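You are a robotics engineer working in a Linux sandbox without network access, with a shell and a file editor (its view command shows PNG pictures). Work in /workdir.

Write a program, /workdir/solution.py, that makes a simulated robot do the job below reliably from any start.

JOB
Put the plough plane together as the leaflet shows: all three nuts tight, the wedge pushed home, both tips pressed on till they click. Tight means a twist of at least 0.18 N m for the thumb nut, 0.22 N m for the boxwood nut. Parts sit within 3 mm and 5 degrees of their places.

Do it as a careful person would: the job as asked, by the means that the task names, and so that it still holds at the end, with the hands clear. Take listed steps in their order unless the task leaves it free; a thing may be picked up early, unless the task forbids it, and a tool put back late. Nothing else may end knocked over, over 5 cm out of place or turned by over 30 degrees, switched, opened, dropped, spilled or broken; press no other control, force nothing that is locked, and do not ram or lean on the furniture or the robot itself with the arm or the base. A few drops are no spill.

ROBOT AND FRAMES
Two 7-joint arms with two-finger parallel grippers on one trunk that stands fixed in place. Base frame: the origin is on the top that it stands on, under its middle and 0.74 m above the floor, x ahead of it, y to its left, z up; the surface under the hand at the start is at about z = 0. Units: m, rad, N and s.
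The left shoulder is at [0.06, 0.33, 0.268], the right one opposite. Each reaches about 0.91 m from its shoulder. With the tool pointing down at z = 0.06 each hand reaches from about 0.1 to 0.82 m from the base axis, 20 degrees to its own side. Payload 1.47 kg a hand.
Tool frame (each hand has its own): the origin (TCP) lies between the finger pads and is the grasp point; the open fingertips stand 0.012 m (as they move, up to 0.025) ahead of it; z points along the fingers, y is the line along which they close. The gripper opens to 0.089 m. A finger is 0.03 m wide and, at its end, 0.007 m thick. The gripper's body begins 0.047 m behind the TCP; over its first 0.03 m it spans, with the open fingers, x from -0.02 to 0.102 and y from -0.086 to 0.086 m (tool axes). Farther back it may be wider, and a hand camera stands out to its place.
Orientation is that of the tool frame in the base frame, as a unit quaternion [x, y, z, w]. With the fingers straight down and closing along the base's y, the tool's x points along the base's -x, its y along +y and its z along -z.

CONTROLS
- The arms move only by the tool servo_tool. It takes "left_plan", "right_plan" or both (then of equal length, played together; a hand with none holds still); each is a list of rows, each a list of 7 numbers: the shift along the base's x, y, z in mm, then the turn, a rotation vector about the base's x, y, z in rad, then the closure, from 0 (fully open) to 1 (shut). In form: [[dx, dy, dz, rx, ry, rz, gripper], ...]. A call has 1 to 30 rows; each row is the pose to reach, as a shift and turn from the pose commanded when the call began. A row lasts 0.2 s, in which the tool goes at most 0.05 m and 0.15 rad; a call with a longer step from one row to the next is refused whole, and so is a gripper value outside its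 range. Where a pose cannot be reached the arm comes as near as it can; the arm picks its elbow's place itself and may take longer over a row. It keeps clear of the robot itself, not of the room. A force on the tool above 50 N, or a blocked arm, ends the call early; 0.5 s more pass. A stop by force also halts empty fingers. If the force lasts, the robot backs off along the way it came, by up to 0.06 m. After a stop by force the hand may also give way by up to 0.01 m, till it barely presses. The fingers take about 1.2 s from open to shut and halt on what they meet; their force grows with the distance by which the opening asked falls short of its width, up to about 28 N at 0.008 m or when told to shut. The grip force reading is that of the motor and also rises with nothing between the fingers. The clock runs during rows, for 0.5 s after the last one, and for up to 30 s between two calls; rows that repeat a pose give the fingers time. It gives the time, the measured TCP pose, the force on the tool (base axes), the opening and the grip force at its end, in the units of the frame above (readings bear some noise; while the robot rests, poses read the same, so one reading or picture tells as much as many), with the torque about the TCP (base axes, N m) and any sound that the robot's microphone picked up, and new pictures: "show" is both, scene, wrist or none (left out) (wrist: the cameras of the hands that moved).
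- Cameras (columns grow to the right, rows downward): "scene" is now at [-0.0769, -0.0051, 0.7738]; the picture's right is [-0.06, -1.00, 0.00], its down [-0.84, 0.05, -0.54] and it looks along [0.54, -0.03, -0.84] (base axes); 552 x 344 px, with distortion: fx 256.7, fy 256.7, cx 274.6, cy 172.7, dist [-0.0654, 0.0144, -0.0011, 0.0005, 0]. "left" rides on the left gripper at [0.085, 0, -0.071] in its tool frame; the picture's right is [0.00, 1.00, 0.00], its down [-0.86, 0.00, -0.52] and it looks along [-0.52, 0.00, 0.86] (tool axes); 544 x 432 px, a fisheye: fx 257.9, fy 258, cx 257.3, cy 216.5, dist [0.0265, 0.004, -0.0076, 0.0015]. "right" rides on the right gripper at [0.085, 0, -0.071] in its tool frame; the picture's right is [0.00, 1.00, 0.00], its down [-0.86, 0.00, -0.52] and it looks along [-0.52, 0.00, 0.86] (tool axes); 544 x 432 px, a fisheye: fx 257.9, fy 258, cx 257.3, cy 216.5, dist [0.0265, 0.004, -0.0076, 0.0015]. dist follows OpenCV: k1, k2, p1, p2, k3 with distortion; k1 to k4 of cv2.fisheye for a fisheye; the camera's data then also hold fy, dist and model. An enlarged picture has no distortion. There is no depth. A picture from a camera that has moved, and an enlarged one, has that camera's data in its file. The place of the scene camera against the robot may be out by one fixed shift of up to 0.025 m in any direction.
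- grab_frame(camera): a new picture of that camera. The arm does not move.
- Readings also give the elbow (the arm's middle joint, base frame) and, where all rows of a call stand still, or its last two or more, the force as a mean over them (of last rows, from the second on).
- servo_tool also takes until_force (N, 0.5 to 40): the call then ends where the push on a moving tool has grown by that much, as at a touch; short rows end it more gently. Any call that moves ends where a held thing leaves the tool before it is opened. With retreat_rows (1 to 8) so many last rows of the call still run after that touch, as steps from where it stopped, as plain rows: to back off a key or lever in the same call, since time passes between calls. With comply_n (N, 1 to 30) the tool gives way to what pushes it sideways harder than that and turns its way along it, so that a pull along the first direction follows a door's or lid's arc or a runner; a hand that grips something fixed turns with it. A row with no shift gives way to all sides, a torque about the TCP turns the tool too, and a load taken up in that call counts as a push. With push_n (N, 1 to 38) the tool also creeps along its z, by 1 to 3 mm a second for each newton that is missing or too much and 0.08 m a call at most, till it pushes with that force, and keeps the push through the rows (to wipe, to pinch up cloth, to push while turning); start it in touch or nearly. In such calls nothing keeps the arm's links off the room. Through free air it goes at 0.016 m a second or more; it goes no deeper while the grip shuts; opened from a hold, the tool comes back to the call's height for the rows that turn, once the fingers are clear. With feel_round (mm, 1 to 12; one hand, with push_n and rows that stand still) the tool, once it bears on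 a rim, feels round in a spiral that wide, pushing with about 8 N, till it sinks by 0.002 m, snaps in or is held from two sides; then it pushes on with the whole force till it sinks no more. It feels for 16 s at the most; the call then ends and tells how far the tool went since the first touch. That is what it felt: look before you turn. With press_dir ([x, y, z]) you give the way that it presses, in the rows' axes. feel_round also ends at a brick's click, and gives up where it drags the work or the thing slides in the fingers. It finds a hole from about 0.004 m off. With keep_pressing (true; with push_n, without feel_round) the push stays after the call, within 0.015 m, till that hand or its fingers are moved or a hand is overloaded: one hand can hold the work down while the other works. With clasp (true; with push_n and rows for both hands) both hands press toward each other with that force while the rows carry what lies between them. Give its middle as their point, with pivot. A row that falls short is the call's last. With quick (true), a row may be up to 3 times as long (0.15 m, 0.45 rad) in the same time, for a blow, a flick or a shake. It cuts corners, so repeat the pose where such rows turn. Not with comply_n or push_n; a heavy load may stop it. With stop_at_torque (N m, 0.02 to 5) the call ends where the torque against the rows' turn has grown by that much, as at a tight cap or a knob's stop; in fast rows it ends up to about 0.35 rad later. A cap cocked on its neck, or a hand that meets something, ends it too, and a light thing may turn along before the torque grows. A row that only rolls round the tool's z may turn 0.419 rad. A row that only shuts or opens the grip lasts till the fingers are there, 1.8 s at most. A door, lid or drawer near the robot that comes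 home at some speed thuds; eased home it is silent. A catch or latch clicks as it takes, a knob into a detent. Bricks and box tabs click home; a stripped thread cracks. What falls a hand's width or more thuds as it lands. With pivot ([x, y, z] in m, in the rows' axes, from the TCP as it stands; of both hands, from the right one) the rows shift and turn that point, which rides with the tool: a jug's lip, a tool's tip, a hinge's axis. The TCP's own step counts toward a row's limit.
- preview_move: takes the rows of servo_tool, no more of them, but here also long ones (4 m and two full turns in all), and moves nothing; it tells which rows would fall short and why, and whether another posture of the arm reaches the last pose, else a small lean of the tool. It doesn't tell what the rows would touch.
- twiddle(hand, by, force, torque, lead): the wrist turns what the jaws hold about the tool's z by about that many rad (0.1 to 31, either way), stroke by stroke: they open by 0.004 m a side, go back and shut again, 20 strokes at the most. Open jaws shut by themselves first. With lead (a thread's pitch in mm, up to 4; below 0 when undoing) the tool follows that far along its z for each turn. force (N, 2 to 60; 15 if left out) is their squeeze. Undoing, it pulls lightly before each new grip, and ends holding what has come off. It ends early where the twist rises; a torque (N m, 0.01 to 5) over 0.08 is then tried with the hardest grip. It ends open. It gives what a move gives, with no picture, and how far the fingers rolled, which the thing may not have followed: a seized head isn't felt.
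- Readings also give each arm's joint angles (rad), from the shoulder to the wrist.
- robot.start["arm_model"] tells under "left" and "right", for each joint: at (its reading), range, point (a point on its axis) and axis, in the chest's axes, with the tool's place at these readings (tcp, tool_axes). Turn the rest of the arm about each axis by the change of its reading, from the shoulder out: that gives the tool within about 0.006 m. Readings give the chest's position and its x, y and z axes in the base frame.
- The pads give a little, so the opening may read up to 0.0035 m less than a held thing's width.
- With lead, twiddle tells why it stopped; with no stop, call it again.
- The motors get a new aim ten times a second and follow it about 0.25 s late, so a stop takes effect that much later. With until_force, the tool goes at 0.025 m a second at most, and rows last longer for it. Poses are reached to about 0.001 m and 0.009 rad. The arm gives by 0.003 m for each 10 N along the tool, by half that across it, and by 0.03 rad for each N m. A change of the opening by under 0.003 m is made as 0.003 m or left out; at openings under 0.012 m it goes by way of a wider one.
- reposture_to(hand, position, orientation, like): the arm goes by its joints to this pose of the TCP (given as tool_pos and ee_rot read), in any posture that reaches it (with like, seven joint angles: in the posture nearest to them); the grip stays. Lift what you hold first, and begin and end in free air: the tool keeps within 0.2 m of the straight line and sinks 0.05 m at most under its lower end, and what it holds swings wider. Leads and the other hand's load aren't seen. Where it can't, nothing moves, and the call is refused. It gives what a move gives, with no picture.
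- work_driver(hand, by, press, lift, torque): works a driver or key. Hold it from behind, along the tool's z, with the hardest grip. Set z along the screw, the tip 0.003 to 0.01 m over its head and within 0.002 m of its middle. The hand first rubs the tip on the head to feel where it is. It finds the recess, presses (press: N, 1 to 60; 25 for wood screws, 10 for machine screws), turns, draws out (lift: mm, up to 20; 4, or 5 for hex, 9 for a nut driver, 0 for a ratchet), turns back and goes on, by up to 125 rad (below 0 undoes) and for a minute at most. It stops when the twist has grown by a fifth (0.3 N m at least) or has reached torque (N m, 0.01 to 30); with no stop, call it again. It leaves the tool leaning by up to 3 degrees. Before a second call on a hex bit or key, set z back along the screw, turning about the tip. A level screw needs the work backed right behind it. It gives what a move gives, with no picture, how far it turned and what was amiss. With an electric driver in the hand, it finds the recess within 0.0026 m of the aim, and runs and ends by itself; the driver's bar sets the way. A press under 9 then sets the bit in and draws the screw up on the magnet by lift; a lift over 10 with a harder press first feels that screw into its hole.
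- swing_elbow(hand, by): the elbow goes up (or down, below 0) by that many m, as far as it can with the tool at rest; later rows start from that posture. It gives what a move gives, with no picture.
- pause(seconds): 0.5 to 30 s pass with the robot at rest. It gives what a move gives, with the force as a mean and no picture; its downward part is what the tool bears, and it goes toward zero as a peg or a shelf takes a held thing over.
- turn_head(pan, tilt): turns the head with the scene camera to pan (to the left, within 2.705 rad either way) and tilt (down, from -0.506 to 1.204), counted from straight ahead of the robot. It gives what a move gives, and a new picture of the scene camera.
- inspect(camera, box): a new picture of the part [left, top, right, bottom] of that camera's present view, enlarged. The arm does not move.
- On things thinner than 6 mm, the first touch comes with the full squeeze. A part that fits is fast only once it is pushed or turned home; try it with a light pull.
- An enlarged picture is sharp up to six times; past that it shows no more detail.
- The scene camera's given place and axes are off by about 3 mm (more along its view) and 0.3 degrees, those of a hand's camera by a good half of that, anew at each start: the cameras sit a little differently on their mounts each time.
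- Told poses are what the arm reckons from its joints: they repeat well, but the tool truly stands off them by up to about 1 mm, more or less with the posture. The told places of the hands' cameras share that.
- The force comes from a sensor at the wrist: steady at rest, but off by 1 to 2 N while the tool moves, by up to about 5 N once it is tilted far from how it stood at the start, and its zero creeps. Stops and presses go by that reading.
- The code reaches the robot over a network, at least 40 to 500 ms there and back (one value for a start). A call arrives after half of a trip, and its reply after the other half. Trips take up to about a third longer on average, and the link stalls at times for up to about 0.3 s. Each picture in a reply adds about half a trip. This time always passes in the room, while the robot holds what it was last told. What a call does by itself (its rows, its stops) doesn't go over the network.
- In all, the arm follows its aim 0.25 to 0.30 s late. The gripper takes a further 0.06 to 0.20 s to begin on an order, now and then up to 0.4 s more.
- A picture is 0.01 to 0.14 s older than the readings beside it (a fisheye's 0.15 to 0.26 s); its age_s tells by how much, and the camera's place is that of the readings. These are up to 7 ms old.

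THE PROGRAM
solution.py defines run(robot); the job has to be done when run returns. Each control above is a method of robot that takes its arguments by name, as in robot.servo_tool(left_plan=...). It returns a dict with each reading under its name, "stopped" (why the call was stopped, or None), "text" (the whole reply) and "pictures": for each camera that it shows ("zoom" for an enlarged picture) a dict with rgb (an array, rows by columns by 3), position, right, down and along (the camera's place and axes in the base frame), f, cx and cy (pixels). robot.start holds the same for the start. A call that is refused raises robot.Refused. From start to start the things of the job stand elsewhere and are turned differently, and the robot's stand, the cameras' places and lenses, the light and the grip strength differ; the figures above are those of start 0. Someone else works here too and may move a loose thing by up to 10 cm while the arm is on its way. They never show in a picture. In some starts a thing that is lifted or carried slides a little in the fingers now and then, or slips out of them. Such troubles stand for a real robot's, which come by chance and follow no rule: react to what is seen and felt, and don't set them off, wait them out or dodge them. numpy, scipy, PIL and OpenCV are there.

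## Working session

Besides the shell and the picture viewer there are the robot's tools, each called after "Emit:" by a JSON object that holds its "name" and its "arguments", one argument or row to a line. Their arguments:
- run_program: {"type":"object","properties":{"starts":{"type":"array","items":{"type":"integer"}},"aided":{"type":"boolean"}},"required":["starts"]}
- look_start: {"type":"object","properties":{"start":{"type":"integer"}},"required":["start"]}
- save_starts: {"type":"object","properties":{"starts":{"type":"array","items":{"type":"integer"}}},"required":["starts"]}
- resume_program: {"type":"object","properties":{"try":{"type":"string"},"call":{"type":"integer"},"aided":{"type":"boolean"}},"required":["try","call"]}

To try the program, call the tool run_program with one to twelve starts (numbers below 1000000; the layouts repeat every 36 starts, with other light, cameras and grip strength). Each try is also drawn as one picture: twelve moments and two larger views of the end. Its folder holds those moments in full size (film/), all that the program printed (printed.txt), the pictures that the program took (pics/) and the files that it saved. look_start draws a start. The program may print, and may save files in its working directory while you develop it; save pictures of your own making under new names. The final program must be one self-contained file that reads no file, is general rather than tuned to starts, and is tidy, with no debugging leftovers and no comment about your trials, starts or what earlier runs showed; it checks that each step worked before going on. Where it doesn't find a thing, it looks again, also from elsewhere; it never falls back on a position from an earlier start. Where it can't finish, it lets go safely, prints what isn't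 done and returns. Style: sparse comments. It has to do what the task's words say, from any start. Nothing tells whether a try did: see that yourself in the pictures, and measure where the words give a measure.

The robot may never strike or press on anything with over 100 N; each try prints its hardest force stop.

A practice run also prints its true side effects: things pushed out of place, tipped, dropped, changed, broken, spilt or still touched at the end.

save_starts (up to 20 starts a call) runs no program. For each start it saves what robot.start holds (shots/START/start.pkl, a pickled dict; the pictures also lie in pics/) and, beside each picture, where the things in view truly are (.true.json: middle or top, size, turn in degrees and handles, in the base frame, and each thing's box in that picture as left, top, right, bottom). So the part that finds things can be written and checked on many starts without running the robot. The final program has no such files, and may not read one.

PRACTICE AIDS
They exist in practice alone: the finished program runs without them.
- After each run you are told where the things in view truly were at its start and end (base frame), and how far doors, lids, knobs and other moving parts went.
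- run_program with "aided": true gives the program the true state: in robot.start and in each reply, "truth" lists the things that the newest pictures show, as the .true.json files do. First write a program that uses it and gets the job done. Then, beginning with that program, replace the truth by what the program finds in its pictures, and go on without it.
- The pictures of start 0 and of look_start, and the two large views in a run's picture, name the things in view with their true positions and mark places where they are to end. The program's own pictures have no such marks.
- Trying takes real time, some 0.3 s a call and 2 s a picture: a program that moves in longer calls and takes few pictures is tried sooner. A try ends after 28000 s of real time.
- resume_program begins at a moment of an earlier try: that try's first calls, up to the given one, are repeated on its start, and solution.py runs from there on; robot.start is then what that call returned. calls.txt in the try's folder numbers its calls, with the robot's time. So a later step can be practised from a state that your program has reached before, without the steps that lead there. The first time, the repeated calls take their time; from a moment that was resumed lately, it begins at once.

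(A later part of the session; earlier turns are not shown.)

```bash
cd /workdir && cat dev/a_geom.py dev/d_shape.py
```

```text
import cv2
import numpy as np
from scipy import ndimage
from scipy.spatial.transform import Rotation

HANDS = ("left", "right")
UP = np.array([0.0, 0.0, 1.0])
MM = 0.001
ROUND = np.arange(24) * np.pi / 12


class Failed(Exception):
    """A step did not work."""


class Missing(Failed):
    """A part is not where it was thought to be."""

    def __init__(self, part, what):
        super().__init__(f"the {part.kind.name} {what}")
        self.part = part


class Hopeless(Failed):
    """There is no point in trying again."""


# ---------------------------------------------------------------- geometry

def vec(*values):
    return np.array(values, float)


def norm(v):
    return np.linalg.norm(v, axis=-1)


def unit(v):
    v = np.asarray(v, float)
    return v / np.maximum(norm(v), 1e-12)[..., None]


def rot(v):
    return Rotation.from_rotvec(np.array(v, float)).as_matrix()


def rotvec(m):
    return Rotation.from_matrix(m).as_rotvec()


def wrap(a):
    return (a + np.pi) % (2 * np.pi) - np.pi


def heading(v):
    return np.arctan2(v[1], v[0])


def level(a):
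    return vec(np.cos(a), np.sin(a), 0)


class Pose:
    def __init__(self, p=(0, 0, 0), m=None):
        self.p = np.array(p, float)
        self.m = np.eye(3) if m is None else np.array(m, float)

    def __call__(self, points):
        return np.asarray(points, float) @ self.m.T + self.p

    def __mul__(self, other):
        return Pose(self(other.p), self.m @ other.m)

    def inv(self):
        return Pose(-self.m.T @ self.p, self.m.T)

    def shifted(self, d):
        return Pose(self.p + d, self.m)

    def turned(self, w, about=None):
        about = self.p if about is None else about
        return Pose(about + rot(w) @ (self.p - about), rot(w) @ self.m)

    def toward(self, other, t):
        return Pose(self.p + t * (other.p - self.p), rot(t * rotvec(other.m @ self.m.T)) @ self.m)

    def gap(self, other):
        return norm(other.p - self.p), norm(rotvec(other.m @ self.m.T))

    @property
    def yaw(self):
        return np.arctan2(self.m[1, 0] - self.m[0, 1], self.m[0, 0] + self.m[1, 1])

    @property
    def tilt(self):
        return np.arccos(min(1.0, abs(self.m[2, 2])))


def flat(p, yaw=0.0):
    return Pose(p, rot(UP * yaw))


def pointing(yaw, lean=0.0):
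    """Tool axes with the camera toward `yaw` and the fingers leant that way by `lean`."""
    return rot(UP * yaw) @ rot([0, -lean, 0]) @ np.diag([1.0, -1.0, -1.0])


def grid(xs, ys, zs):
    return np.stack(np.meshgrid(xs, ys, zs, indexing="ij"), -1).reshape(-1, 3).astype(float)


# ---------------------------------------------------------------- shapes and their fit to pictures

class Shape:
    """Faces that hide what lies behind them and edges that show in a picture; sizes are given in mm."""

    def __init__(self):
        self.faces, self.edges = [], []

    def face(self, *corners):
        c = np.array(corners) * MM
        self.faces += [(c[0], a, b) for a, b in zip(c[1:], c[2:])]

    def edge(self, a, b, n1, n2, sharp=True):
        self.edges.append([np.array(a) * MM, np.array(b) * MM, unit(n1), unit(n2), np.full(3, float(sharp))])

    def prism(self, outline, z0, z1, foot=True):
        """An upright prism on an anticlockwise outline."""
        low, high = (np.c_[outline, np.full(len(outline), float(z))] for z in (z0, z1))
        sides = unit(np.cross(np.roll(low, -1, 0) - low, UP))
        for i in range(len(low)):
            k = (i + 1) % len(low)
            self.face(low[i], low[k], high[k], high[i])
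            self.face(high.mean(0), high[i], high[k])
            self.face(low.mean(0), low[k], low[i])
            self.edge(high[i], high[k], sides[i], UP)
            self.edge(low[i], high[i], sides[i], sides[i - 1], sides[i] @ sides[i - 1] < 0.8)
            if foot:
                self.edge(low[i], low[k], sides[i], -UP)
        return self

    def box(self, x0, x1, y0, y1, z0, z1, foot=True):
        return self.prism([(x0, y0), (x1, y0), (x1, y1), (x0, y1)], z0, z1, foot)

    def lathe(self, profile, x=0.0, y=0.0, faint=(), n=32):
        """A turned part; its profile of (radius, height) runs up the outside and over the top."""
        out = np.array([level(a) for a in np.arange(n) * 2 * np.pi / n])
        mid = unit(out + np.roll(out, -1, 0))
        rings = [out * r * 1.003 + [x, y, z] for r, z in profile]
        normals = [unit(mid * (z1 - z0) - UP * (r1 - r0)) for (r0, z0), (r1, z1) in zip(profile, profile[1:])]
        for j, ring in enumerate(rings):
            for i in range(n):
                k = (i + 1) % n
                if j < len(normals):
                    self.face(ring[i], ring[k], rings[j + 1][k], rings[j + 1][i])
                    if profile[j + 1][1] > profile[j][1] + 0.05:
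                        self.edge(ring[i], rings[j + 1][i], normals[j][i], normals[j][i - 1], False)
                if profile[j][0] > 0:
                    self.edge(ring[i], ring[k], normals[max(j - 1, 0)][i], normals[min(j, len(normals) - 1)][i], j not in faint)
        return self

    def mark(self, points, normal):
        """A closed line on a face."""
        for a, b in zip(points, np.roll(points, -1, 0)):
            self.edge(a, b, normal, normal)
        return self

    def bore(self, x, y, z, radius):
        return self.mark([level(a) * radius * 1.003 + [x, y, z] for a in np.arange(32) * np.pi / 16], UP)

    def done(self):
        self.faces, self.edges = np.array(self.faces), np.array(self.edges)
        return self

    def samples(self, eye, spacing):
        """Points and directions along the edges that can show from `eye`."""
        a, b, n1, n2, sharp = self.edges.transpose(1, 0, 2)
        view = unit(eye - (a + b) / 2)
        f1, f2 = (view * n1).sum(1), (view * n2).sum(1)
        shows = ((f1 * f2 < 0) | ((sharp[:, 0] > 0) & (np.maximum(f1, f2) > 0.1))) & (norm(b - a) > 1e-5)
        counts = np.where(shows, np.maximum(1, np.round(norm(b - a) / spacing)), 0).astype(int)
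        index = np.repeat(np.arange(len(a)), counts)
        t = (np.arange(len(index)) - np.repeat(np.cumsum(counts) - counts, counts) + 0.5) / counts[index]
        self.picked = index, t  #DBG
        return a[index] + t[:, None] * (b - a)[index], unit(b - a)[index]


def hidden(eye, points, faces, slack=0.0004):
    """Which points lie behind one of the triangles."""
    a, b, c = (faces - eye).transpose(1, 0, 2)
    volume = (a * np.cross(b, c)).sum(1)
    keep = np.abs(volume) > 1e-14
    planes = [(np.cross(u, v)[keep] / volume[keep, None]).astype(np.float32) for u, v in ((a, b), (b, c), (c, a))]
    d = points - eye
    d = (d * (1 - slack / norm(d))[:, None]).astype(np.float32)
    u, v, w = (d @ x.T for x in planes)
    return ((u >= 0) & (v >= 0) & (w >= 0) & (u + v + w > 1)).any(1)


class View:
    """A picture with its camera."""

    def __init__(self, picture, blockers=()):
        self.rgb = picture["rgb"]
        axes = Rotation.from_matrix(np.array([picture["right"], picture["down"], picture["along"]]).T).as_matrix()
        self.told = self.pose = Pose(picture["position"], axes)
        self.f = vec(picture["f"], picture.get("fy", picture["f"]))
        self.centre = vec(picture["cx"], picture["cy"])
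        self.model, self.dist = picture.get("model"), picture.get("dist")
        self.blockers = list(blockers)
        self.cache = {}

    def project(self, points):
        v = self.pose.inv()(points)
        n = v[..., :2] / np.maximum(v[..., 2:], 1e-3)
        r = np.maximum(norm(n), 1e-9)[..., None]
        if self.model == "fisheye":
            a = np.arctan(r)
            n = n / r * a * (1 + sum(k * a ** (2 * i + 2) for i, k in enumerate(self.dist)))
        elif self.model:
            r = np.minimum(r, 1.6)
            n = n * (1 + self.dist[0] * r ** 2 + self.dist[1] * r ** 4)
        return n * self.f + self.centre

    def inside(self, uv, border=2):
        height, width = self.rgb.shape[:2]
        ok = ((uv >= border) & (uv <= vec(width, height) - 1 - border)).all(-1)
        return ok & (norm(uv - self.centre) < 265) if self.model == "fisheye" else ok

    def pixel(self, point):
        """The size of a pixel at this point."""
        v = self.pose.inv()(point)
        return (norm(v) if self.model == "fisheye" else v[2]) / self.f[0]

    def gradients(self):
        if "gradients" not in self.cache:
            image = cv2.GaussianBlur(self.rgb.astype(np.float32), (0, 0), 1.1)
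            grey = image.mean(2, keepdims=True)
            image = grey + 2.0 * (image - grey)
            scale = 16 * np.sqrt(cv2.GaussianBlur(grey, (0, 0), 6) + 10)[..., None]
            gx, gy = (cv2.Sobel(image, cv2.CV_32F, dx, 1 - dx, ksize=3) / scale for dx in (1, 0))
            self.cache["gradients"] = gx, gy, max(0.05, 2.5 * np.median(np.sqrt((gx ** 2 + gy ** 2).sum(2))))
        return self.cache["gradients"]


class Outline:
    """A shape's edges in one view, and where the picture has edges across them."""

    def __init__(self, view, shape, pose, reach, others=(), focus=None):
        pixel = view.pixel(pose(shape.edges[:, 0].mean(0)))
        points, along = shape.samples(pose.inv()(view.pose.p), max(0.0008, 4 * pixel))
        points, along = pose(points), along @ pose.m.T
        uv = view.project(points)
        keep = view.inside(uv, 4)
        if focus is not None:
            keep &= focus(pose.inv()(points))
        for thing, place in [(shape, pose), *others, *view.blockers]:
            if keep.any():
                keep[keep] = ~hidden(place.inv()(view.pose.p), place.inv()(points[keep]), thing.faces)
        self.picked = [x[keep] for x in shape.picked]  #DBG
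        self.view, self.points, self.uv, self.pixel = view, points[keep], uv[keep], pixel
        tangent = unit(view.project(self.points + 1e-4 * along[keep]) - self.uv)
        self.normal = tangent[:, ::-1] * [1, -1]
        self.pull = np.stack([((view.project(self.points + 1e-5 * e) - self.uv) * self.normal).sum(1) / 1e-5
                              for e in np.eye(3)], 1)
        self.span = int(np.clip(1.2 * reach / pixel, 5, 150))
        offsets = np.arange(-self.span, self.span + 1)
        self.peak = self.where = np.zeros((0, len(offsets)))
        if not keep.any():
            return
        gx, gy, floor = view.gradients()
        across = alongside = 0
        for side in (-1.5, 0, 1.5):
            at = (self.uv + side * tangent)[:, None] + offsets[:, None] * self.normal[:, None]
            x, y = (cv2.remap(g, at.astype(np.float32), None, cv2.INTER_CUBIC) for g in (gx, gy))
            across = across + x * self.normal[:, :1, None] + y * self.normal[:, 1:, None]
            alongside = alongside + x * tangent[:, :1, None] + y * tangent[:, 1:, None]
        r, stray = norm(across) / 3, norm(alongside) / 3
        before, after = np.roll(r, 1, 1), np.roll(r, -1, 1)
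        top = (r > before) & (r >= after) & (r > floor) & (stray < 0.5 * r) & (np.abs(offsets) < self.span)
        self.peak = top * r / (r + 3 * floor)
        self.where = offsets + top * 0.5 * (before - after) / np.minimum(before - 2 * r + after, -1e-6)

    def jacobian(self, about):
        return np.c_[self.pull, np.cross(self.points - about, self.pull)]

    def scores(self, shifts, tolerance):
        """Edge evidence for each row of shifts (pixels along the normals)."""
        soft = ndimage.maximum_filter1d(self.peak, 2 * int(tolerance / 2) + 1, 1)
        soft = ndimage.gaussian_filter1d(soft, max(0.6, tolerance / 2), 1)
        index = np.clip(np.rint(shifts).astype(int) + self.span, 0, 2 * self.span)
        return soft[np.arange(len(soft)), index].sum(1)

    def match(self, shift, sigma):
        """The likely offset of each edge point, and the trust in it."""
        w = self.peak * np.exp(-0.5 * ((self.where - shift[:, None]) / sigma) ** 2)
        total = w.sum(1)
        return (w * self.where).sum(1) / np.maximum(total, 1e-9), total / (total + 0.15)

    def support(self):
        return ((self.peak > 0) & (np.abs(self.where) < max(1.3, 0.00025 / self.pixel))).any(1)


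def settle(outlines, jacobians, prior, start, widest):
    """Least squares on the edges, with a window that narrows; `prior` is the spread of each unknown."""
    x = np.array(start, float)
    for share in (1, 0.7, 0.5, 0.35, 0.25, 0.15, 0, 0):
        a, b = np.diag(1 / np.array(prior) ** 2), np.zeros(len(x))
        for o, jac in zip(outlines, jacobians):
            sigma = max(1.2, 0.00015 / o.pixel, share * widest / o.pixel)
            target, trust = o.match(jac @ x, sigma)
            weighted = jac.T * trust * 0.3 / max(1.0, 0.00015 / o.pixel) ** 2
            a, b = a + weighted @ jac, b + weighted @ target
        x = np.linalg.solve(a, b)
    return x, np.linalg.inv(a)


def best_of(fits):
    return max(fits, key=lambda pair: pair[1], default=(None, 0.0))


def fit(views, shape, pose, reach=0.004, spin=0.0, rise=0.0, rock=0.0, others=(), focus=None, axes=None):
    """The pose at which the shape's edges lie on the pictures' edges, and the share of them that do.

    The search covers `reach` sideways and `spin` in yaw; `rise` and `rock` are the spreads of height and tilt.
    """
    axes = np.eye(3) if axes is None else axes
    basis = np.kron(np.eye(2), axes)
    prior = np.maximum(vec(reach, reach, rise, *np.broadcast_to(rock, 2), spin), 1e-6)
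    for stage in range(3):
        outlines = [Outline(v, shape, pose, 0.002, others, focus) for v in views]
        points = np.vstack([o.points for o in outlines])
        if len(points) < 12:
            return pose, 0.0
        about = points.mean(0) if spin else pose.p
        lever = np.sqrt((norm(points - about) ** 2).mean())
        start, cell = np.zeros(6), max(reach / 10, spin * lever / 10)
        if stage == 0:
            outlines = [Outline(v, shape, pose, 1.4 * reach + 1.5 * spin * lever, others, focus) for v in views]
        outlines = [o for o in outlines if len(o.points)]
        jacobians = [o.jacobian(about) @ basis for o in outlines]
        if stage == 0:
            side = np.linspace(-reach, reach, 2 * int(round(reach / cell)) + 1)
            turns = np.linspace(-spin, spin, 2 * int(round(spin * lever / cell)) + 1)
            tries = np.insert(grid(side, side, turns), [2, 2, 2], 0, 1)
            start = tries[np.argmax(sum(o.scores(tries @ j.T, cell / o.pixel) for o, j in zip(outlines, jacobians)))]
        x, _ = settle(outlines, jacobians, prior, start, (1.5 * cell, 0.0005, 0.0003)[stage])
        x = basis @ x
        pose = pose.turned(x[3:], about).shifted(x[:3])
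    support = np.concatenate([Outline(v, shape, pose, 0.001, others, focus).support() for v in views])
    return pose, support.mean() if len(support) >= 12 else 0.0
```

```bash
cd /workdir && cat dev/b_arm.py dev/dbg.py dev/truth.py dev/mock.py dev/lib.py; cat lg2.sh
```

```text
# ---------------------------------------------------------------- the robot's body and the room

OPEN = 0.089
CAMERA = Pose([0.08504, 0, -0.07027], [[0, -0.8559, -0.5172], [1, 0, 0], [0, -0.5172, 0.8559]])


def finger_reach(width):
    """How far the fingertips stand ahead of the TCP at this opening."""
    side = 0.0355 - (OPEN - width) / 2
    return np.sqrt(0.055 ** 2 - side ** 2) - 0.030


def hand_balls(width):
    """The gripper as rows of x, y, z, radius in the tool frame."""
    tip, half = finger_reach(width), width / 2
    groups = [(grid([-.012, -.004, .004, .012], [-half - .0035, half + .0035], tip - vec(.003, .010, .019, .03)), .0038),
              (grid([-.0045, .0045], [-half - .009, half + .009], tip - vec(.017, .027)), .0052),
              (grid([-.008, .008], [-half - .011, half + .011], tip - vec(.042, .052)), .0095),
              (grid([0], [-half - .022, half + .022], [tip - .062]), .020),
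              (grid([-.009, .009], [-half - .031, half + .031], [tip - .066]), .012),
              (grid([-.012, .012], [-.024, 0, .024], [-.061]), .014),
              (grid([0], [-.04, .04], [-.08]), .026),
              (grid([0], [-.02, .02], [-.085, -.12]), .038),
              (grid([-.045, .05], [0], [-.095]), .022),
              (grid([.087], [0], [-.082]), .024)]
    return np.vstack([np.c_[p, np.full(len(p), r)] for p, r in groups])


class Arm:
    """Kinematics of one arm, for many postures at once."""

    def __init__(self, model, chest, side):
        self.at = np.array(model["at"])
        self.low, self.high = np.array(model["range"]).T
        self.points = np.array(model["point"]) + chest
        self.axes = unit(model["axis"])
        self.cross = np.array([np.cross(a, np.eye(3)).T for a in self.axes])
        self.tool = Pose(np.array(model["tcp"]) + chest, Rotation.from_matrix(np.array(model["tool_axes"]).T).as_matrix())
        self.side = side
        self.shoulder, top, elbow, wrist, flange = self.points[[1, 2, 3, 4, 6]]
        out = self.axes * side
        upper = unit(top - self.shoulder)
        fore = self.axes[4] * np.sign(self.axes[4] @ (wrist - elbow))
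        knee = wrist - fore * (fore @ (wrist - elbow))
        z = self.tool.m[:, 2]
        s = self.shoulder
        balls = [(0, s - .22 * UP, .07), (0, s - .14 * UP, .055), (0, s - .07 * UP, .06), (1, s, .062),
                 (2, s - .08 * out[1], .06), (2, s - .05 * out[1] + .09 * upper, .06), (2, s + .17 * upper, .052),
                 (3, s + .22 * upper + .03 * out[3], .052), (3, elbow + .075 * out[3], .055), (4, elbow, .055),
                 (4, knee, .055), (4, knee + .07 * fore, .05), (4, knee + .14 * fore, .048),
                 (5, knee + .2 * fore + .015 * out[5], .046), (5, knee + .27 * fore + .045 * out[5], .04),
                 (5, wrist + .04 * out[5], .048), (6, wrist, .048), (6, flange - .10 * z, .052),
                 (6, flange - .05 * z, .045), (6, flange, .043)]
        self.links = [b[0] for b in balls]
        self.centres = np.array([b[1] for b in balls])
        self.radii = np.array([b[2] for b in balls])

    def frames(self, q):
        a = np.atleast_2d(q) - self.at
        k = self.cross
        turns = np.eye(3) + np.sin(a)[..., None, None] * k + (1 - np.cos(a))[..., None, None] * (k @ k)
        shifts = self.points - np.einsum("njab,jb->nja", turns, self.points)
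        m, t = [np.tile(np.eye(3), (len(a), 1, 1))], [np.zeros((len(a), 3))]
        for j in range(7):
            t.append(t[-1] + np.einsum("nab,nb->na", m[-1], shifts[:, j]))
            m.append(m[-1] @ turns[:, j])
        return np.stack(m, 1), np.stack(t, 1)

    def forward(self, q):
        m, t = self.frames(q)
        return m[:, 7] @ self.tool.p + t[:, 7], m[:, 7] @ self.tool.m

    def solve(self, q, p, m, steps=25, hold=()):
        """Least-change inverse kinematics, as the servo does it; the joints in `hold` stay."""
        q = np.array(np.atleast_2d(q), float)
        for step in range(steps + 1):
            fm, ft = self.frames(q)
            here = fm[:, 7] @ self.tool.p + ft[:, 7]
            turn = Rotation.from_matrix(m @ (fm[:, 7] @ self.tool.m).transpose(0, 2, 1)).as_rotvec()
            miss = np.c_[p - here, 0.3 * turn]
            if step == steps or norm(miss).max() < 2e-4:
                return q, norm(miss)
            axes = np.einsum("njab,jb->nja", fm[:, :7], self.axes)
            origins = np.einsum("njab,jb->nja", fm[:, :7], self.points) + ft[:, :7]
            jac = np.concatenate([np.cross(axes, here[:, None] - origins), 0.3 * axes], 2)
            jac[:, list(hold)] = 0
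            dq = (jac @ np.linalg.solve(jac.transpose(0, 2, 1) @ jac + 1e-4 * np.eye(6), miss[..., None]))[..., 0]
            q += dq / np.maximum(1, np.abs(dq).max(1, keepdims=True) / 0.4)

    def postures(self, poses, swivel=0.0):
        """Elbow-up postures for these poses, and which of them are sound."""
        p, m = np.array([x.p for x in poses]), np.array([x.m for x in poses])
        d = p - 0.2 * m[:, :, 2] - self.shoulder
        bearing = np.arctan2(d[:, 1], d[:, 0])
        q = np.tile(vec(0, 0.2, 0, 2.0, 0, 1.0, 0), (len(p), 1))
        q[:, 0] = -self.side * bearing - 0.8 * swivel
        q[:, 2] = swivel
        q[:, 6] = -self.side * wrap(bearing - np.arctan2(m[:, 1, 0] + m[:, 0, 1], m[:, 0, 0] - m[:, 1, 1]))
        q, miss = self.solve(q, p, m, hold=[2])
        q[:, 6] = wrap(q[:, 6])
        return q, (miss < 1e-3) & self.within(q)

    def within(self, q):
        return ((q > self.low + 0.06) & (q < self.high - 0.06)).all(-1) & (q[..., 3] > 0.62)

    def balls(self, q):
        m, t = self.frames(q)
        return np.einsum("nkab,kb->nka", m[:, self.links], self.centres) + t[:, self.links]


def box_distance(points, pose, low, high):
    d = pose.inv()(points)
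    d = np.maximum(np.array(low) - d, d - np.array(high))
    return norm(np.maximum(d, 0)) + np.minimum(d.max(-1), 0)


def rod_distance(points, a, b, radius):
    a, b = np.array(a, float), np.array(b, float)
    t = np.clip((points - a) @ (b - a) / ((b - a) @ (b - a)), 0, 1)
    return norm(points - a - t[..., None] * (b - a)) - radius


def drum_distance(points, centre, radius, height):
    d = points - centre
    d = np.stack([norm(d[..., :2]) - radius, d[..., 2] - height], -1)
    return norm(np.maximum(d, 0)) + np.minimum(d.max(-1), 0)

import pickle as _pk, time as _tm, os as _os, json as _js
from PIL import Image as _Im
np.set_printoptions(precision=2, suppress=True, linewidth=200, floatmode='fixed')
_LOG=open('log.txt','w')
_SEEN=[]; _N=[0]; _T0=_tm.time()
def log(*a):
    print(*[round(x,2) if isinstance(x,float) else x for x in a],file=_LOG); _LOG.flush()
_SKIP=('left_','right_','chest','head pan','time_s','left joints allow','right joints allow')
def debug_call(rig,name,args,reply):
    _N[0]+=1; rig.truth=reply.get('truth') or getattr(rig,'truth',[])
    if _N[0]==1: _SEEN.extend((t['name'],vec(*t['centre'])) for t in rig.robot.start.get('truth') or [])
    for t in reply.get('truth') or []:
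        c=vec(*t['centre'])
        if not any(n==t['name'] and norm(c-p)<.004 for n,p in _SEEN):
            _SEEN.append((t['name'],c))
            if c[2]<.03 or t['tilt']>10: log('    TRUTH new',t['name'],c/MM,'yaw',t['yaw'],'tilt',t['tilt'])
    if name=='inspect': return
    h=args.get('hand') or args.get('camera') or ('left' if 'left_plan' in args else 'right')
    a={k:(len(v) if k.endswith('plan') else np.round(v,3).tolist() if isinstance(v,list) else v) for k,v in args.items() if k not in('hand','orientation','position')}
    extra=[l for l in reply['text'].split('\n') if not l.startswith(_SKIP)]
    s=''
    if h in HANDS and h+'_tool_pos' in reply:
        s=f"p{reply[h+'_tool_pos']} F{reply[h+'_force']} T{reply[h+'_ft_torque']} w{reply[h+'_grip_width']} g{reply[h+'_finger_force']}"
    log(f"  #{_N[0]} t{reply.get('time_s')} r{_tm.time()-_T0:.0f} {name[:5]} {' '.join(f'{k}={v}' for k,v in a.items())} {s}".replace(', ',','),*extra)
def keep(name,obj):
    _pk.dump(obj,open(name+'.pkl','wb'))
def show(name,rgb):
    _Im.fromarray(rgb).save(name+'.png')
def debug_picture(rig,camera,picture):
    d=dict(picture); d['camera']=camera; d['truth']=getattr(rig,'truth',[])
    if camera in HANDS:
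        x=rig.reading(camera); d['tool']=(x.p,x.m,rig.width(camera)); d['lens_error']=rig.lens_error[camera]
    r=rig.room; d['parts']=[(p.kind.name,p.pose.p,p.pose.m,p.held,p.fitted) for p in r.parts]
    d['room']=[None if x is None else (x.p,x.m) for x in (r.fence,r.rack,r.leaflet)]
    d['rgb']=cv2.imencode('.png',d['rgb'])[1]
    keep(f'v{_N[0]:03d}',d)
def overlay(v,name,items):
    im=v.rgb.copy()
    for sh,po,*rest in items:
        o=Outline(v,sh,po,0.001,*rest)
        if len(o.uv)==0: continue
        for p,s in zip(o.uv,o.support()): cv2.circle(im,tuple(np.int32(p*16)),14,(0,255,0) if s else (255,0,0),-1,cv2.LINE_AA,4)
    _Im.fromarray(im).save(f'o{_N[0]:03d}_{name}.jpg',quality=90)
def note(*a): pass
def where():
    import traceback,sys
    return [f'{f.name}:{f.lineno}' for f in traceback.extract_tb(sys.exc_info()[2])][1:]
def truth_note(rig,kind,pose):
    T=[t for t in getattr(rig,'truth',[]) if kind.name in t['name']]
    if not T: return ''
    t=min(T,key=lambda t:norm(vec(*t['centre'])-pose(kind.middle)))
    return f"[{kind.name[:5]} truth-seen {pose.m.T@(vec(*t['centre'])-pose(kind.middle))/MM if not kind.round else (vec(*t['centre'])-pose(kind.middle))/MM} tilt {t['tilt']}]"
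_K={k.name:k for k in (COLLAR,STOCK,STOP,THUMB,WASHER,NUT,WEDGE,TIP)}
_RES=[None]
if RESUME: Job.find_fence=lambda s:None; _search=Job.search; Job.search=lambda s,*a,**k:_search(s,*a,**k) if a or k else None
def checkpoint(job,i):
    rig,room=job.rig,job.room; P=lambda x:None if x is None else (x.p,x.m); Q=lambda x:None if x is None else Pose(*x)
    if RESUME and _RES[0] is None:
        d=_pk.load(open(RESUME,'rb')); _RES[0]=d['i']; _N[0]=d['n']
        room.parts=[]
        for n,p,m,f in d['parts']: room.parts.append(Part(_K[n],Pose(p,m))); room.parts[-1].fitted=f
        room.fence,room.rack,room.leaflet=[Q(x) for x in d['room']]
        for s,(k,pl) in zip(job.seats,d['seats']): s.part=None if k is None else room.parts[k]; s.place=Q(pl)
        job.parked,job.calibrated,rig.lens_error,rig.closure,job.hand,rig.resting=d['misc']
        rig.lens={}
        for n,(shape,p,m,f,c,model,dist) in d['lens'].items():
            rig.lens[n]=View(dict(rgb=np.zeros(shape,np.uint8),position=p,right=m[:,0],down=m[:,1],along=m[:,2],f=f[0],fy=f[1],cx=c[0],cy=c[1],model=model,dist=dist))
    if _RES[0] is not None and i<_RES[0]: return True
    if ONLY and i not in ONLY: return True
    if STOP_AT is not None and i>STOP_AT: return True
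    keep(f'ck{i}',dict(i=i,n=_N[0],parts=[(p.kind.name,p.pose.p,p.pose.m,p.fitted) for p in room.parts],room=[P(x) for x in (room.fence,room.rack,room.leaflet)],
        seats=[(None if s.part is None else room.parts.index(s.part),P(s.place)) for s in job.seats],lens={n:(v.rgb.shape,v.told.p,v.told.m,v.f,v.centre,v.model,v.dist) for n,v in rig.lens.items()},misc=(job.parked,job.calibrated,rig.lens_error,rig.closure,job.hand,rig.resting)))
    log('checkpoint',i,'after call',_N[0])
    if STOP_AT is not None and i>=STOP_AT: return True
    return False
def dump(job,name,**more):
    rig,r=job.rig,job.room
    keep(f'{name}{_N[0]}',dict(state={k:v for k,v in rig.state.items() if k!='pictures'},parts=[(p.kind.name,p.pose.p,p.pose.m,p.held,p.fitted) for p in r.parts],
        room=[None if x is None else (x.p,x.m) for x in (r.fence,r.rack,r.leaflet)],load=rig.load,**more))
def from_truth(room,things):
    names={'spacer collar':COLLAR,'plough stock':STOCK,'depth stop':STOP,'thumb nut':THUMB,'brass washer':WASHER,'boxwood nut':NUT,'wedge':WEDGE,'arm tip':TIP}
    for t in things:
        yaw=np.radians(t['yaw']); c=vec(*t['centre'])
        if t['name']=='plough fence':
            room.fence=flat([c[0],c[1],0],yaw)*Pose([0,-0.021,0]); room.rack=room.fence*Pose([0.195,-0.07,0])
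        elif t['name']=='leaflet': room.leaflet=flat([c[0],c[1],0],yaw)*Pose([0,-0.0965,0])
        elif t['name'] in names:
            k=names[t['name']]; p=flat(c,yaw+np.pi*(k is WEDGE))*Pose(-k.middle)
            if p.p[2]<0.002: p.p[2]=0
            room.parts.append(Part(k,p))
"""Kinematic dry run of the planner on saved layouts: python3 dev/mock.py [-v] [-jN] starts...   (-jN: jitter seed N)"""
PIECES=('a_geom','b_arm','d_shape','e_parts','c_rig','f_find','g_plan','h_job')
exec(open('/workdir/dev/lib.py').read())
exec(open('/workdir/dev/data.py').read())
from tab import things
import traceback
VERB='-v' in sys.argv
JIT=[int(x[2:]) for x in sys.argv if x.startswith('-j')]
class Mock:
    class Refused(Exception): pass
    def __init__(s,n):
        s.start=start(n); s.st={k:v for k,v in s.start.items() if k!='pictures'}; s.t=0; s.n=0; s.worst=(1,None); s.notes=[]
    def set(s,h,q):
        p,m=s.job.rig.arms[h].forward(q); s.st[h+'_joint angles']=np.array(q).ravel(); s.st[h+'_tool_pos']=p[0]; s.st[h+'_ee_rot']=Rotation.from_matrix(m[0]).as_quat()
    def reply(s,**k): s.n+=1; return {**s.st,'stopped':None,'text':'heard',**k}
    def servo_tool(s,left_plan=None,right_plan=None,**o):
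        stopped=None; fr=[f.name for f in traceback.extract_stack()]
        for h,plan in(('left',left_plan),('right',right_plan)):
            if plan is None: continue
            assert 1<=len(plan)<=30
            T=s.job.rig.pose(h); q=np.array(s.st[h+'_joint angles']); last=np.zeros(7); Q=[]
            if 'until_force' in o and fr[-5] in('press','drive_wedge','set_tip','start_nut'): plan=plan[:max(1,len(plan)//3)]; stopped='force'
            for r in plan:
                r=np.array(r); assert norm(r[:3]-last[:3])<=50.01 and norm(rotvec(rot(r[3:6])@rot(last[3:6]).T))<=(0.42 if norm(r[:3]-last[:3])<.5 else 0.1501),(r,last,fr)
                s.t+=max(.2,norm(r[:3]-last[:3])/25 if 'until_force' in o else 0); last=r
                q,miss=s.job.rig.arms[h].solve(q,T.p+r[:3]*MM,(rot(r[3:6])@T.m)[None]); Q.append(q[0])
                if miss[0]>.002 or not ((q>s.job.rig.arms[h].low)&(q<s.job.rig.arms[h].high)).all(): s.notes.append(f'SHORT({fr[-5]})')
            c=s.job.rig.clearance(h,np.array(Q)).min()
            if c<s.worst[0] and s.n>3: s.worst=(round(c,3),s.step,h,fr[-5])
            s.set(h,q); w=OPEN*(1-r[6])
            f=sys._getframe()
            while f and not isinstance(f.f_locals.get('grasp'),Grasp): f=f.f_back
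            if s.job.carried: w=max(w,s.job.grasp.width)
            elif r[6]>.99 and 'take' in fr and fr[-4]=='grip': w=f.f_locals['grasp'].width
            s.st[h+'_force']=[0,0,-5 if 'start_nut' in fr and len(plan)==4 and not o else 0]
            s.t+=.9+abs(w-s.st[h+'_grip_width'])*13; s.st[h+'_grip_width']=w
            if VERB: print('   servo',fr[-6:-3],h,len(plan),s.st[h+'_tool_pos'],q[0],round(c,3))
        return s.reply(stopped=stopped)
    def reposture_to(s,hand,position,orientation,like):
        s.t+=4; s.set(hand,np.array(like)); s.jumps=getattr(s,'jumps',0)+1
        if VERB: print('   reposture',hand,np.array(like))
        return s.reply()
    def twiddle(s,**k): s.t+=12; return s.reply(stopped='rose to the torque')
class V: blockers=[]; pose=Pose([0,0,1])
def zoom(rig,*a): rig.robot.t+=.7; return V()
Rig.zoom=zoom
def fit(views,shape,pose,*a,**k): return pose,1.0
Job.lie_of=lambda s,part,view,pose:(pose,1.0)
def _gap(s,seat): seat.part.pose=seat.place; return -0.002
Job.gap=_gap
def why(rig,h,goal,then):
    arm,here,q0=rig.arms[h],rig.pose(h),rig.joints(h)
    print('  here',here.p,q0,'goal',goal.p,'yaw',round(heading(goal.m[:,0]),2),'tilt',round(goal.tilt,2),'now',rig.clearance(h,q0))
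    sequel=[x for a,b in zip([goal,*then],then) for x in steps(a,b,0.03)]
    c=lambda q: None if q is None else round(float(rig.clearance(h,q).min()),3)
    for hs in(.05,.14,.22):
        start,end=rig.raised(h,here,hs),rig.raised(h,goal,hs); r=rig.climb(h,here,start); f=rig.climb(h,goal,end); first=r and rig.trace(h,q0,r); print('  ',hs,start.p,end.p,'rise',r and c(first),'fall',bool(f))
        if first is None or not f: continue
        for sw in(0,.45,-.45,.9):
            q1,ok=arm.postures([end],sw)
            if ok[0]:
                sweep=np.linspace(first[-1],q1[0],60); print('     sw',sw,q1[0],'way',round(rig.way_clearance(h,*arm.forward(sweep)),3),'sweep',c(sweep),'fall',c(rig.trace(h,q1,f[::-1]+[goal]+sequel)))
_go=Job.go
def go(self,h,options):
    if '-w' in sys.argv and options and not any(self.rig.plan(h,*o) for o in options[:8]): why(self.rig,h,*options[0])
    return _go(self,h,options)
Job.go=go
_print=print
for n in [int(x) for x in sys.argv[1:] if x[0]!='-']:
    m=Mock(n); job=m.job=Job(m); T=things(n if n%36 else 36) ; T=things(n)+([{'name':'arm tip','centre':[.63,.105,.009],'yaw':0}] if n==0 else []); from_truth(job.room,T); t=time.time(); notes=m.notes
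    if JIT:
        rng=np.random.default_rng(JIT[0]*100+n)
        for p in job.room.parts:
            if p.kind is WASHER or p.pose.p[2]>0: continue
            for k in range(20):
                x=flat(p.pose.p+level(rng.uniform(0,7))*rng.uniform(.03,.1),p.pose.yaw+rng.uniform(-.7,.7)); c=x(p.kind.corners)
                if job.room.near_things(c,p,False).min()>.008 and job.room.far_things(c).min()>.015 and min(norm(x.p-job.rig.arms[h].shoulder*[1,1,0]) for h in HANDS)>.17 and norm(x.p)<.88: p.pose=x; break
    for h in HANDS: m.set(h,m.st[h+'_joint angles']); job.rig.aim[h]=job.rig.reading(h)
    f0=job.fetch
    job.fetch=lambda part,seat:(notes.append('F'),f0(part,seat))
    def print(*a,**k):
        if str(a[0]).startswith('With'): notes.append(f'<{a[0]} {[f.name for f in traceback.extract_tb(sys.exc_info()[2])][1:]}>')
        else: _print(*a,**k)
    try:
        m.step='park'; job.park(opposite(job.free_hand)); job.park(job.free_hand)
        for seat in job.seats:
            m.step=seat.kind.name
            if VERB: print(seat.kind.name)
            job.fill(seat); notes.append(job.grasp.hand[0]+(f'{job.grasp.stance[1]}' if job.grasp.stance[1] else '')+(f'/{seat.sweep:.1f}' if seat.sweep else '')+' ')
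        m.step='end'; job.withdraw()
    except Failed as e: notes.append(f'FAIL {m.step}: {e}')
    _print(n,f't{m.t:.0f} n{m.n} j{getattr(m,"jumps",0)} cpu{time.time()-t:.0f}',m.worst,''.join(dict.fromkeys(notes) if 'FAIL' in notes[-1] else notes)[:700].replace('np.float64',''),flush=True)
import sys,pickle,time,glob,json; sys.path.insert(0,'/workdir')
for f in PIECES if 'PIECES' in globals() else ('a_geom','b_arm','d_shape','e_parts'): exec(compile(''.join(l if '#DBG' not in l or f=='f_find' else '\n' for l in open(f'/workdir/dev/{f}.py')),f'/workdir/dev/{f}.py','exec'))
from mont import mont
np.set_printoptions(precision=2,suppress=True,linewidth=200)
def draw(v,items,scale=1):
    im=v.rgb.copy() if scale==1 else cv2.resize(v.rgb,None,fx=scale,fy=scale,interpolation=cv2.INTER_CUBIC)
    for sh,po,*rest in items:
        o=Outline(v,sh,po,0.001,*rest)
        if len(o.uv)==0: continue
        for p,s in zip(o.uv,o.support()): cv2.circle(im,tuple(np.int32(((p+.5)*scale-.5)*16)),14,(0,255,0) if s else (255,0,0),-1,cv2.LINE_AA,4)
    return im
def start(s): return pickle.load(open(f'/workdir/shots/{s}/start.pkl','rb'))
def tool(st,h): return Pose(st[h+'_tool_pos'],Rotation.from_quat(st[h+'_ee_rot']).as_matrix())
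def loadv(f,err=True):
    d=pickle.load(open(f,'rb')); d['rgb']=cv2.imdecode(d['rgb'],1); v=View(d); K={k.name:k for k in (COLLAR,STOCK,STOP,THUMB,WASHER,NUT,WEDGE,TIP)}
    if 'tool' in d:
        t=Pose(*d['tool'][:2]); t=t.shifted(v.pose.p-t(CAMERA.p)); v.tool=t
        if err: v.pose=v.pose.shifted(t.m@d['lens_error'])
        v.blockers=[(hand_shape(d['tool'][2]),t)]; v.width=d['tool'][2]
    v.parts=[(K[n],Pose(p,m),held,fitted) for n,p,m,held,fitted in d['parts']]; v.room=[None if x is None else Pose(*x) for x in d['room']]
    return v
def note(*a): pass
#!/bin/bash
# compact log: lg2.sh run [from-call] [lines]
./lg.sh $1 | awk -v n=${2:-0} '/^  #/{c=substr($1,2)+0} c>=n' | sed 's/ r[0-9]* servo//; s/ T\[[^]]*\]//; s/stopped in row \([0-9]*\) ([a-z]* hand)/st\1/; s/until_force/uf/; s/ g[0-9.]*//; s/^  #/#/; s/  */ /g' | cut -c1-${C:-170} | head -${3:-40}
```

```bash
cd /workdir && cat /tmp/w2.py; ls runs | tail -20; sed -n 268,290p dev/h_job.py
```

```text
PIECES=('a_geom','b_arm','d_shape','e_parts')
exec(open('/workdir/dev/lib.py').read())
import re
def ws(a,b,r=10.3):
    head = [(36.8 + r * np.cos(x), r * np.sin(x)) for x in np.radians(np.arange(-150, 151, 30))]
    return Shape().prism([(-47, -a), (20.6, -b), (20.6, -6.2), *head, (20.6, 6.2), (20.6, b), (-47, a)], 0, 11).done()
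V=[]
for f in sorted(glob.glob('runs/030_start*/o*_bring.jpg')+glob.glob('runs/028_start*/o*_bring.jpg')):
    g=re.sub(r'o(\d+)_bring.jpg',r'v\1.pkl',f); d=pickle.load(open(g,'rb'))
    if not any(n=='wedge' and h for n,p,m,h,fi in d['parts']) or '028_start89' in f: continue
    v=loadv(g); V.append((g[5:-4],v,[p for kk,p,h,fi in v.parts if h][0],[t for t in d['truth'] if t['name']=='wedge'][0]))
def go(sh,show):
    out=[]
    for n,v,exp,t in V:
        ax=flat([0,0,0],heading(v.tool.m[:,0])).m
        a,s=fit([v],sh,exp,.008,.06,rise=.002,axes=ax); b,s2=fit([v],sh,a,.003,.01,rise=.003,rock=(.002,.08),axes=ax)
        r=(t['tilt'],t['centre'][2]/MM-65,(b([-.047,0,.0055])[2]-.065)/MM,(b(WEDGE.middle)[2]-.065)/MM,np.degrees(-b.m[2,0]),s,s2); out.append(r)
        if show: print(n,round(v.tool.m[:,0]@exp.m[:,0]),np.array(r))
    out=np.array(out); return out[out[:,0]==0]
for a,b in ((4.6,9.1),(4.68,9.1),(4.75,9.1)):
    o=go(ws(a,b),False); print(a,b,len(o),o.mean(0),o.std(0))

027_start73
027_start79
027_start85
027_start91
028_start101
028_start107
028_start108
028_start74
028_start81
028_start82
028_start89
028_start96
029_start107
029_start108
029_start81
029_start89
030_start107
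030_start108
030_start81
030_start89
        while places:
            place = places.pop(self.go(h, [((x * grasp.tool).shifted(0.025 * UP), [x * grasp.tool]) for x in places]))
            goal = place * grasp.tool
            rig.move(h, goal.shifted(-0.001 * UP), 0.004, until_force=4)
            if (rig.pose(h).p - goal.p)[2] < 0.005:
                self.let_go().pose = place
                rig.move(h, backed(goal))
                return
        raise Failed(f"there is no free spot for the {kind.name}")


# ---------------------------------------------------------------- the job

class Seat:
    """Where a part belongs in the fence's frame, from where it gets there, and how it is begun and finished."""

    def __init__(self, kind, place, depth, begin, finish, yaw=0.0, way=UP):
        self.kind, self.pose, self.depth, self.way = kind, flat(place, yaw), depth, way
        self.begin, self.finish = begin, finish
        self.on_stock = kind in (STOP, THUMB, WEDGE)
        self.part = self.place = self.sweep = self.hub = None
        self.tries = 0
```

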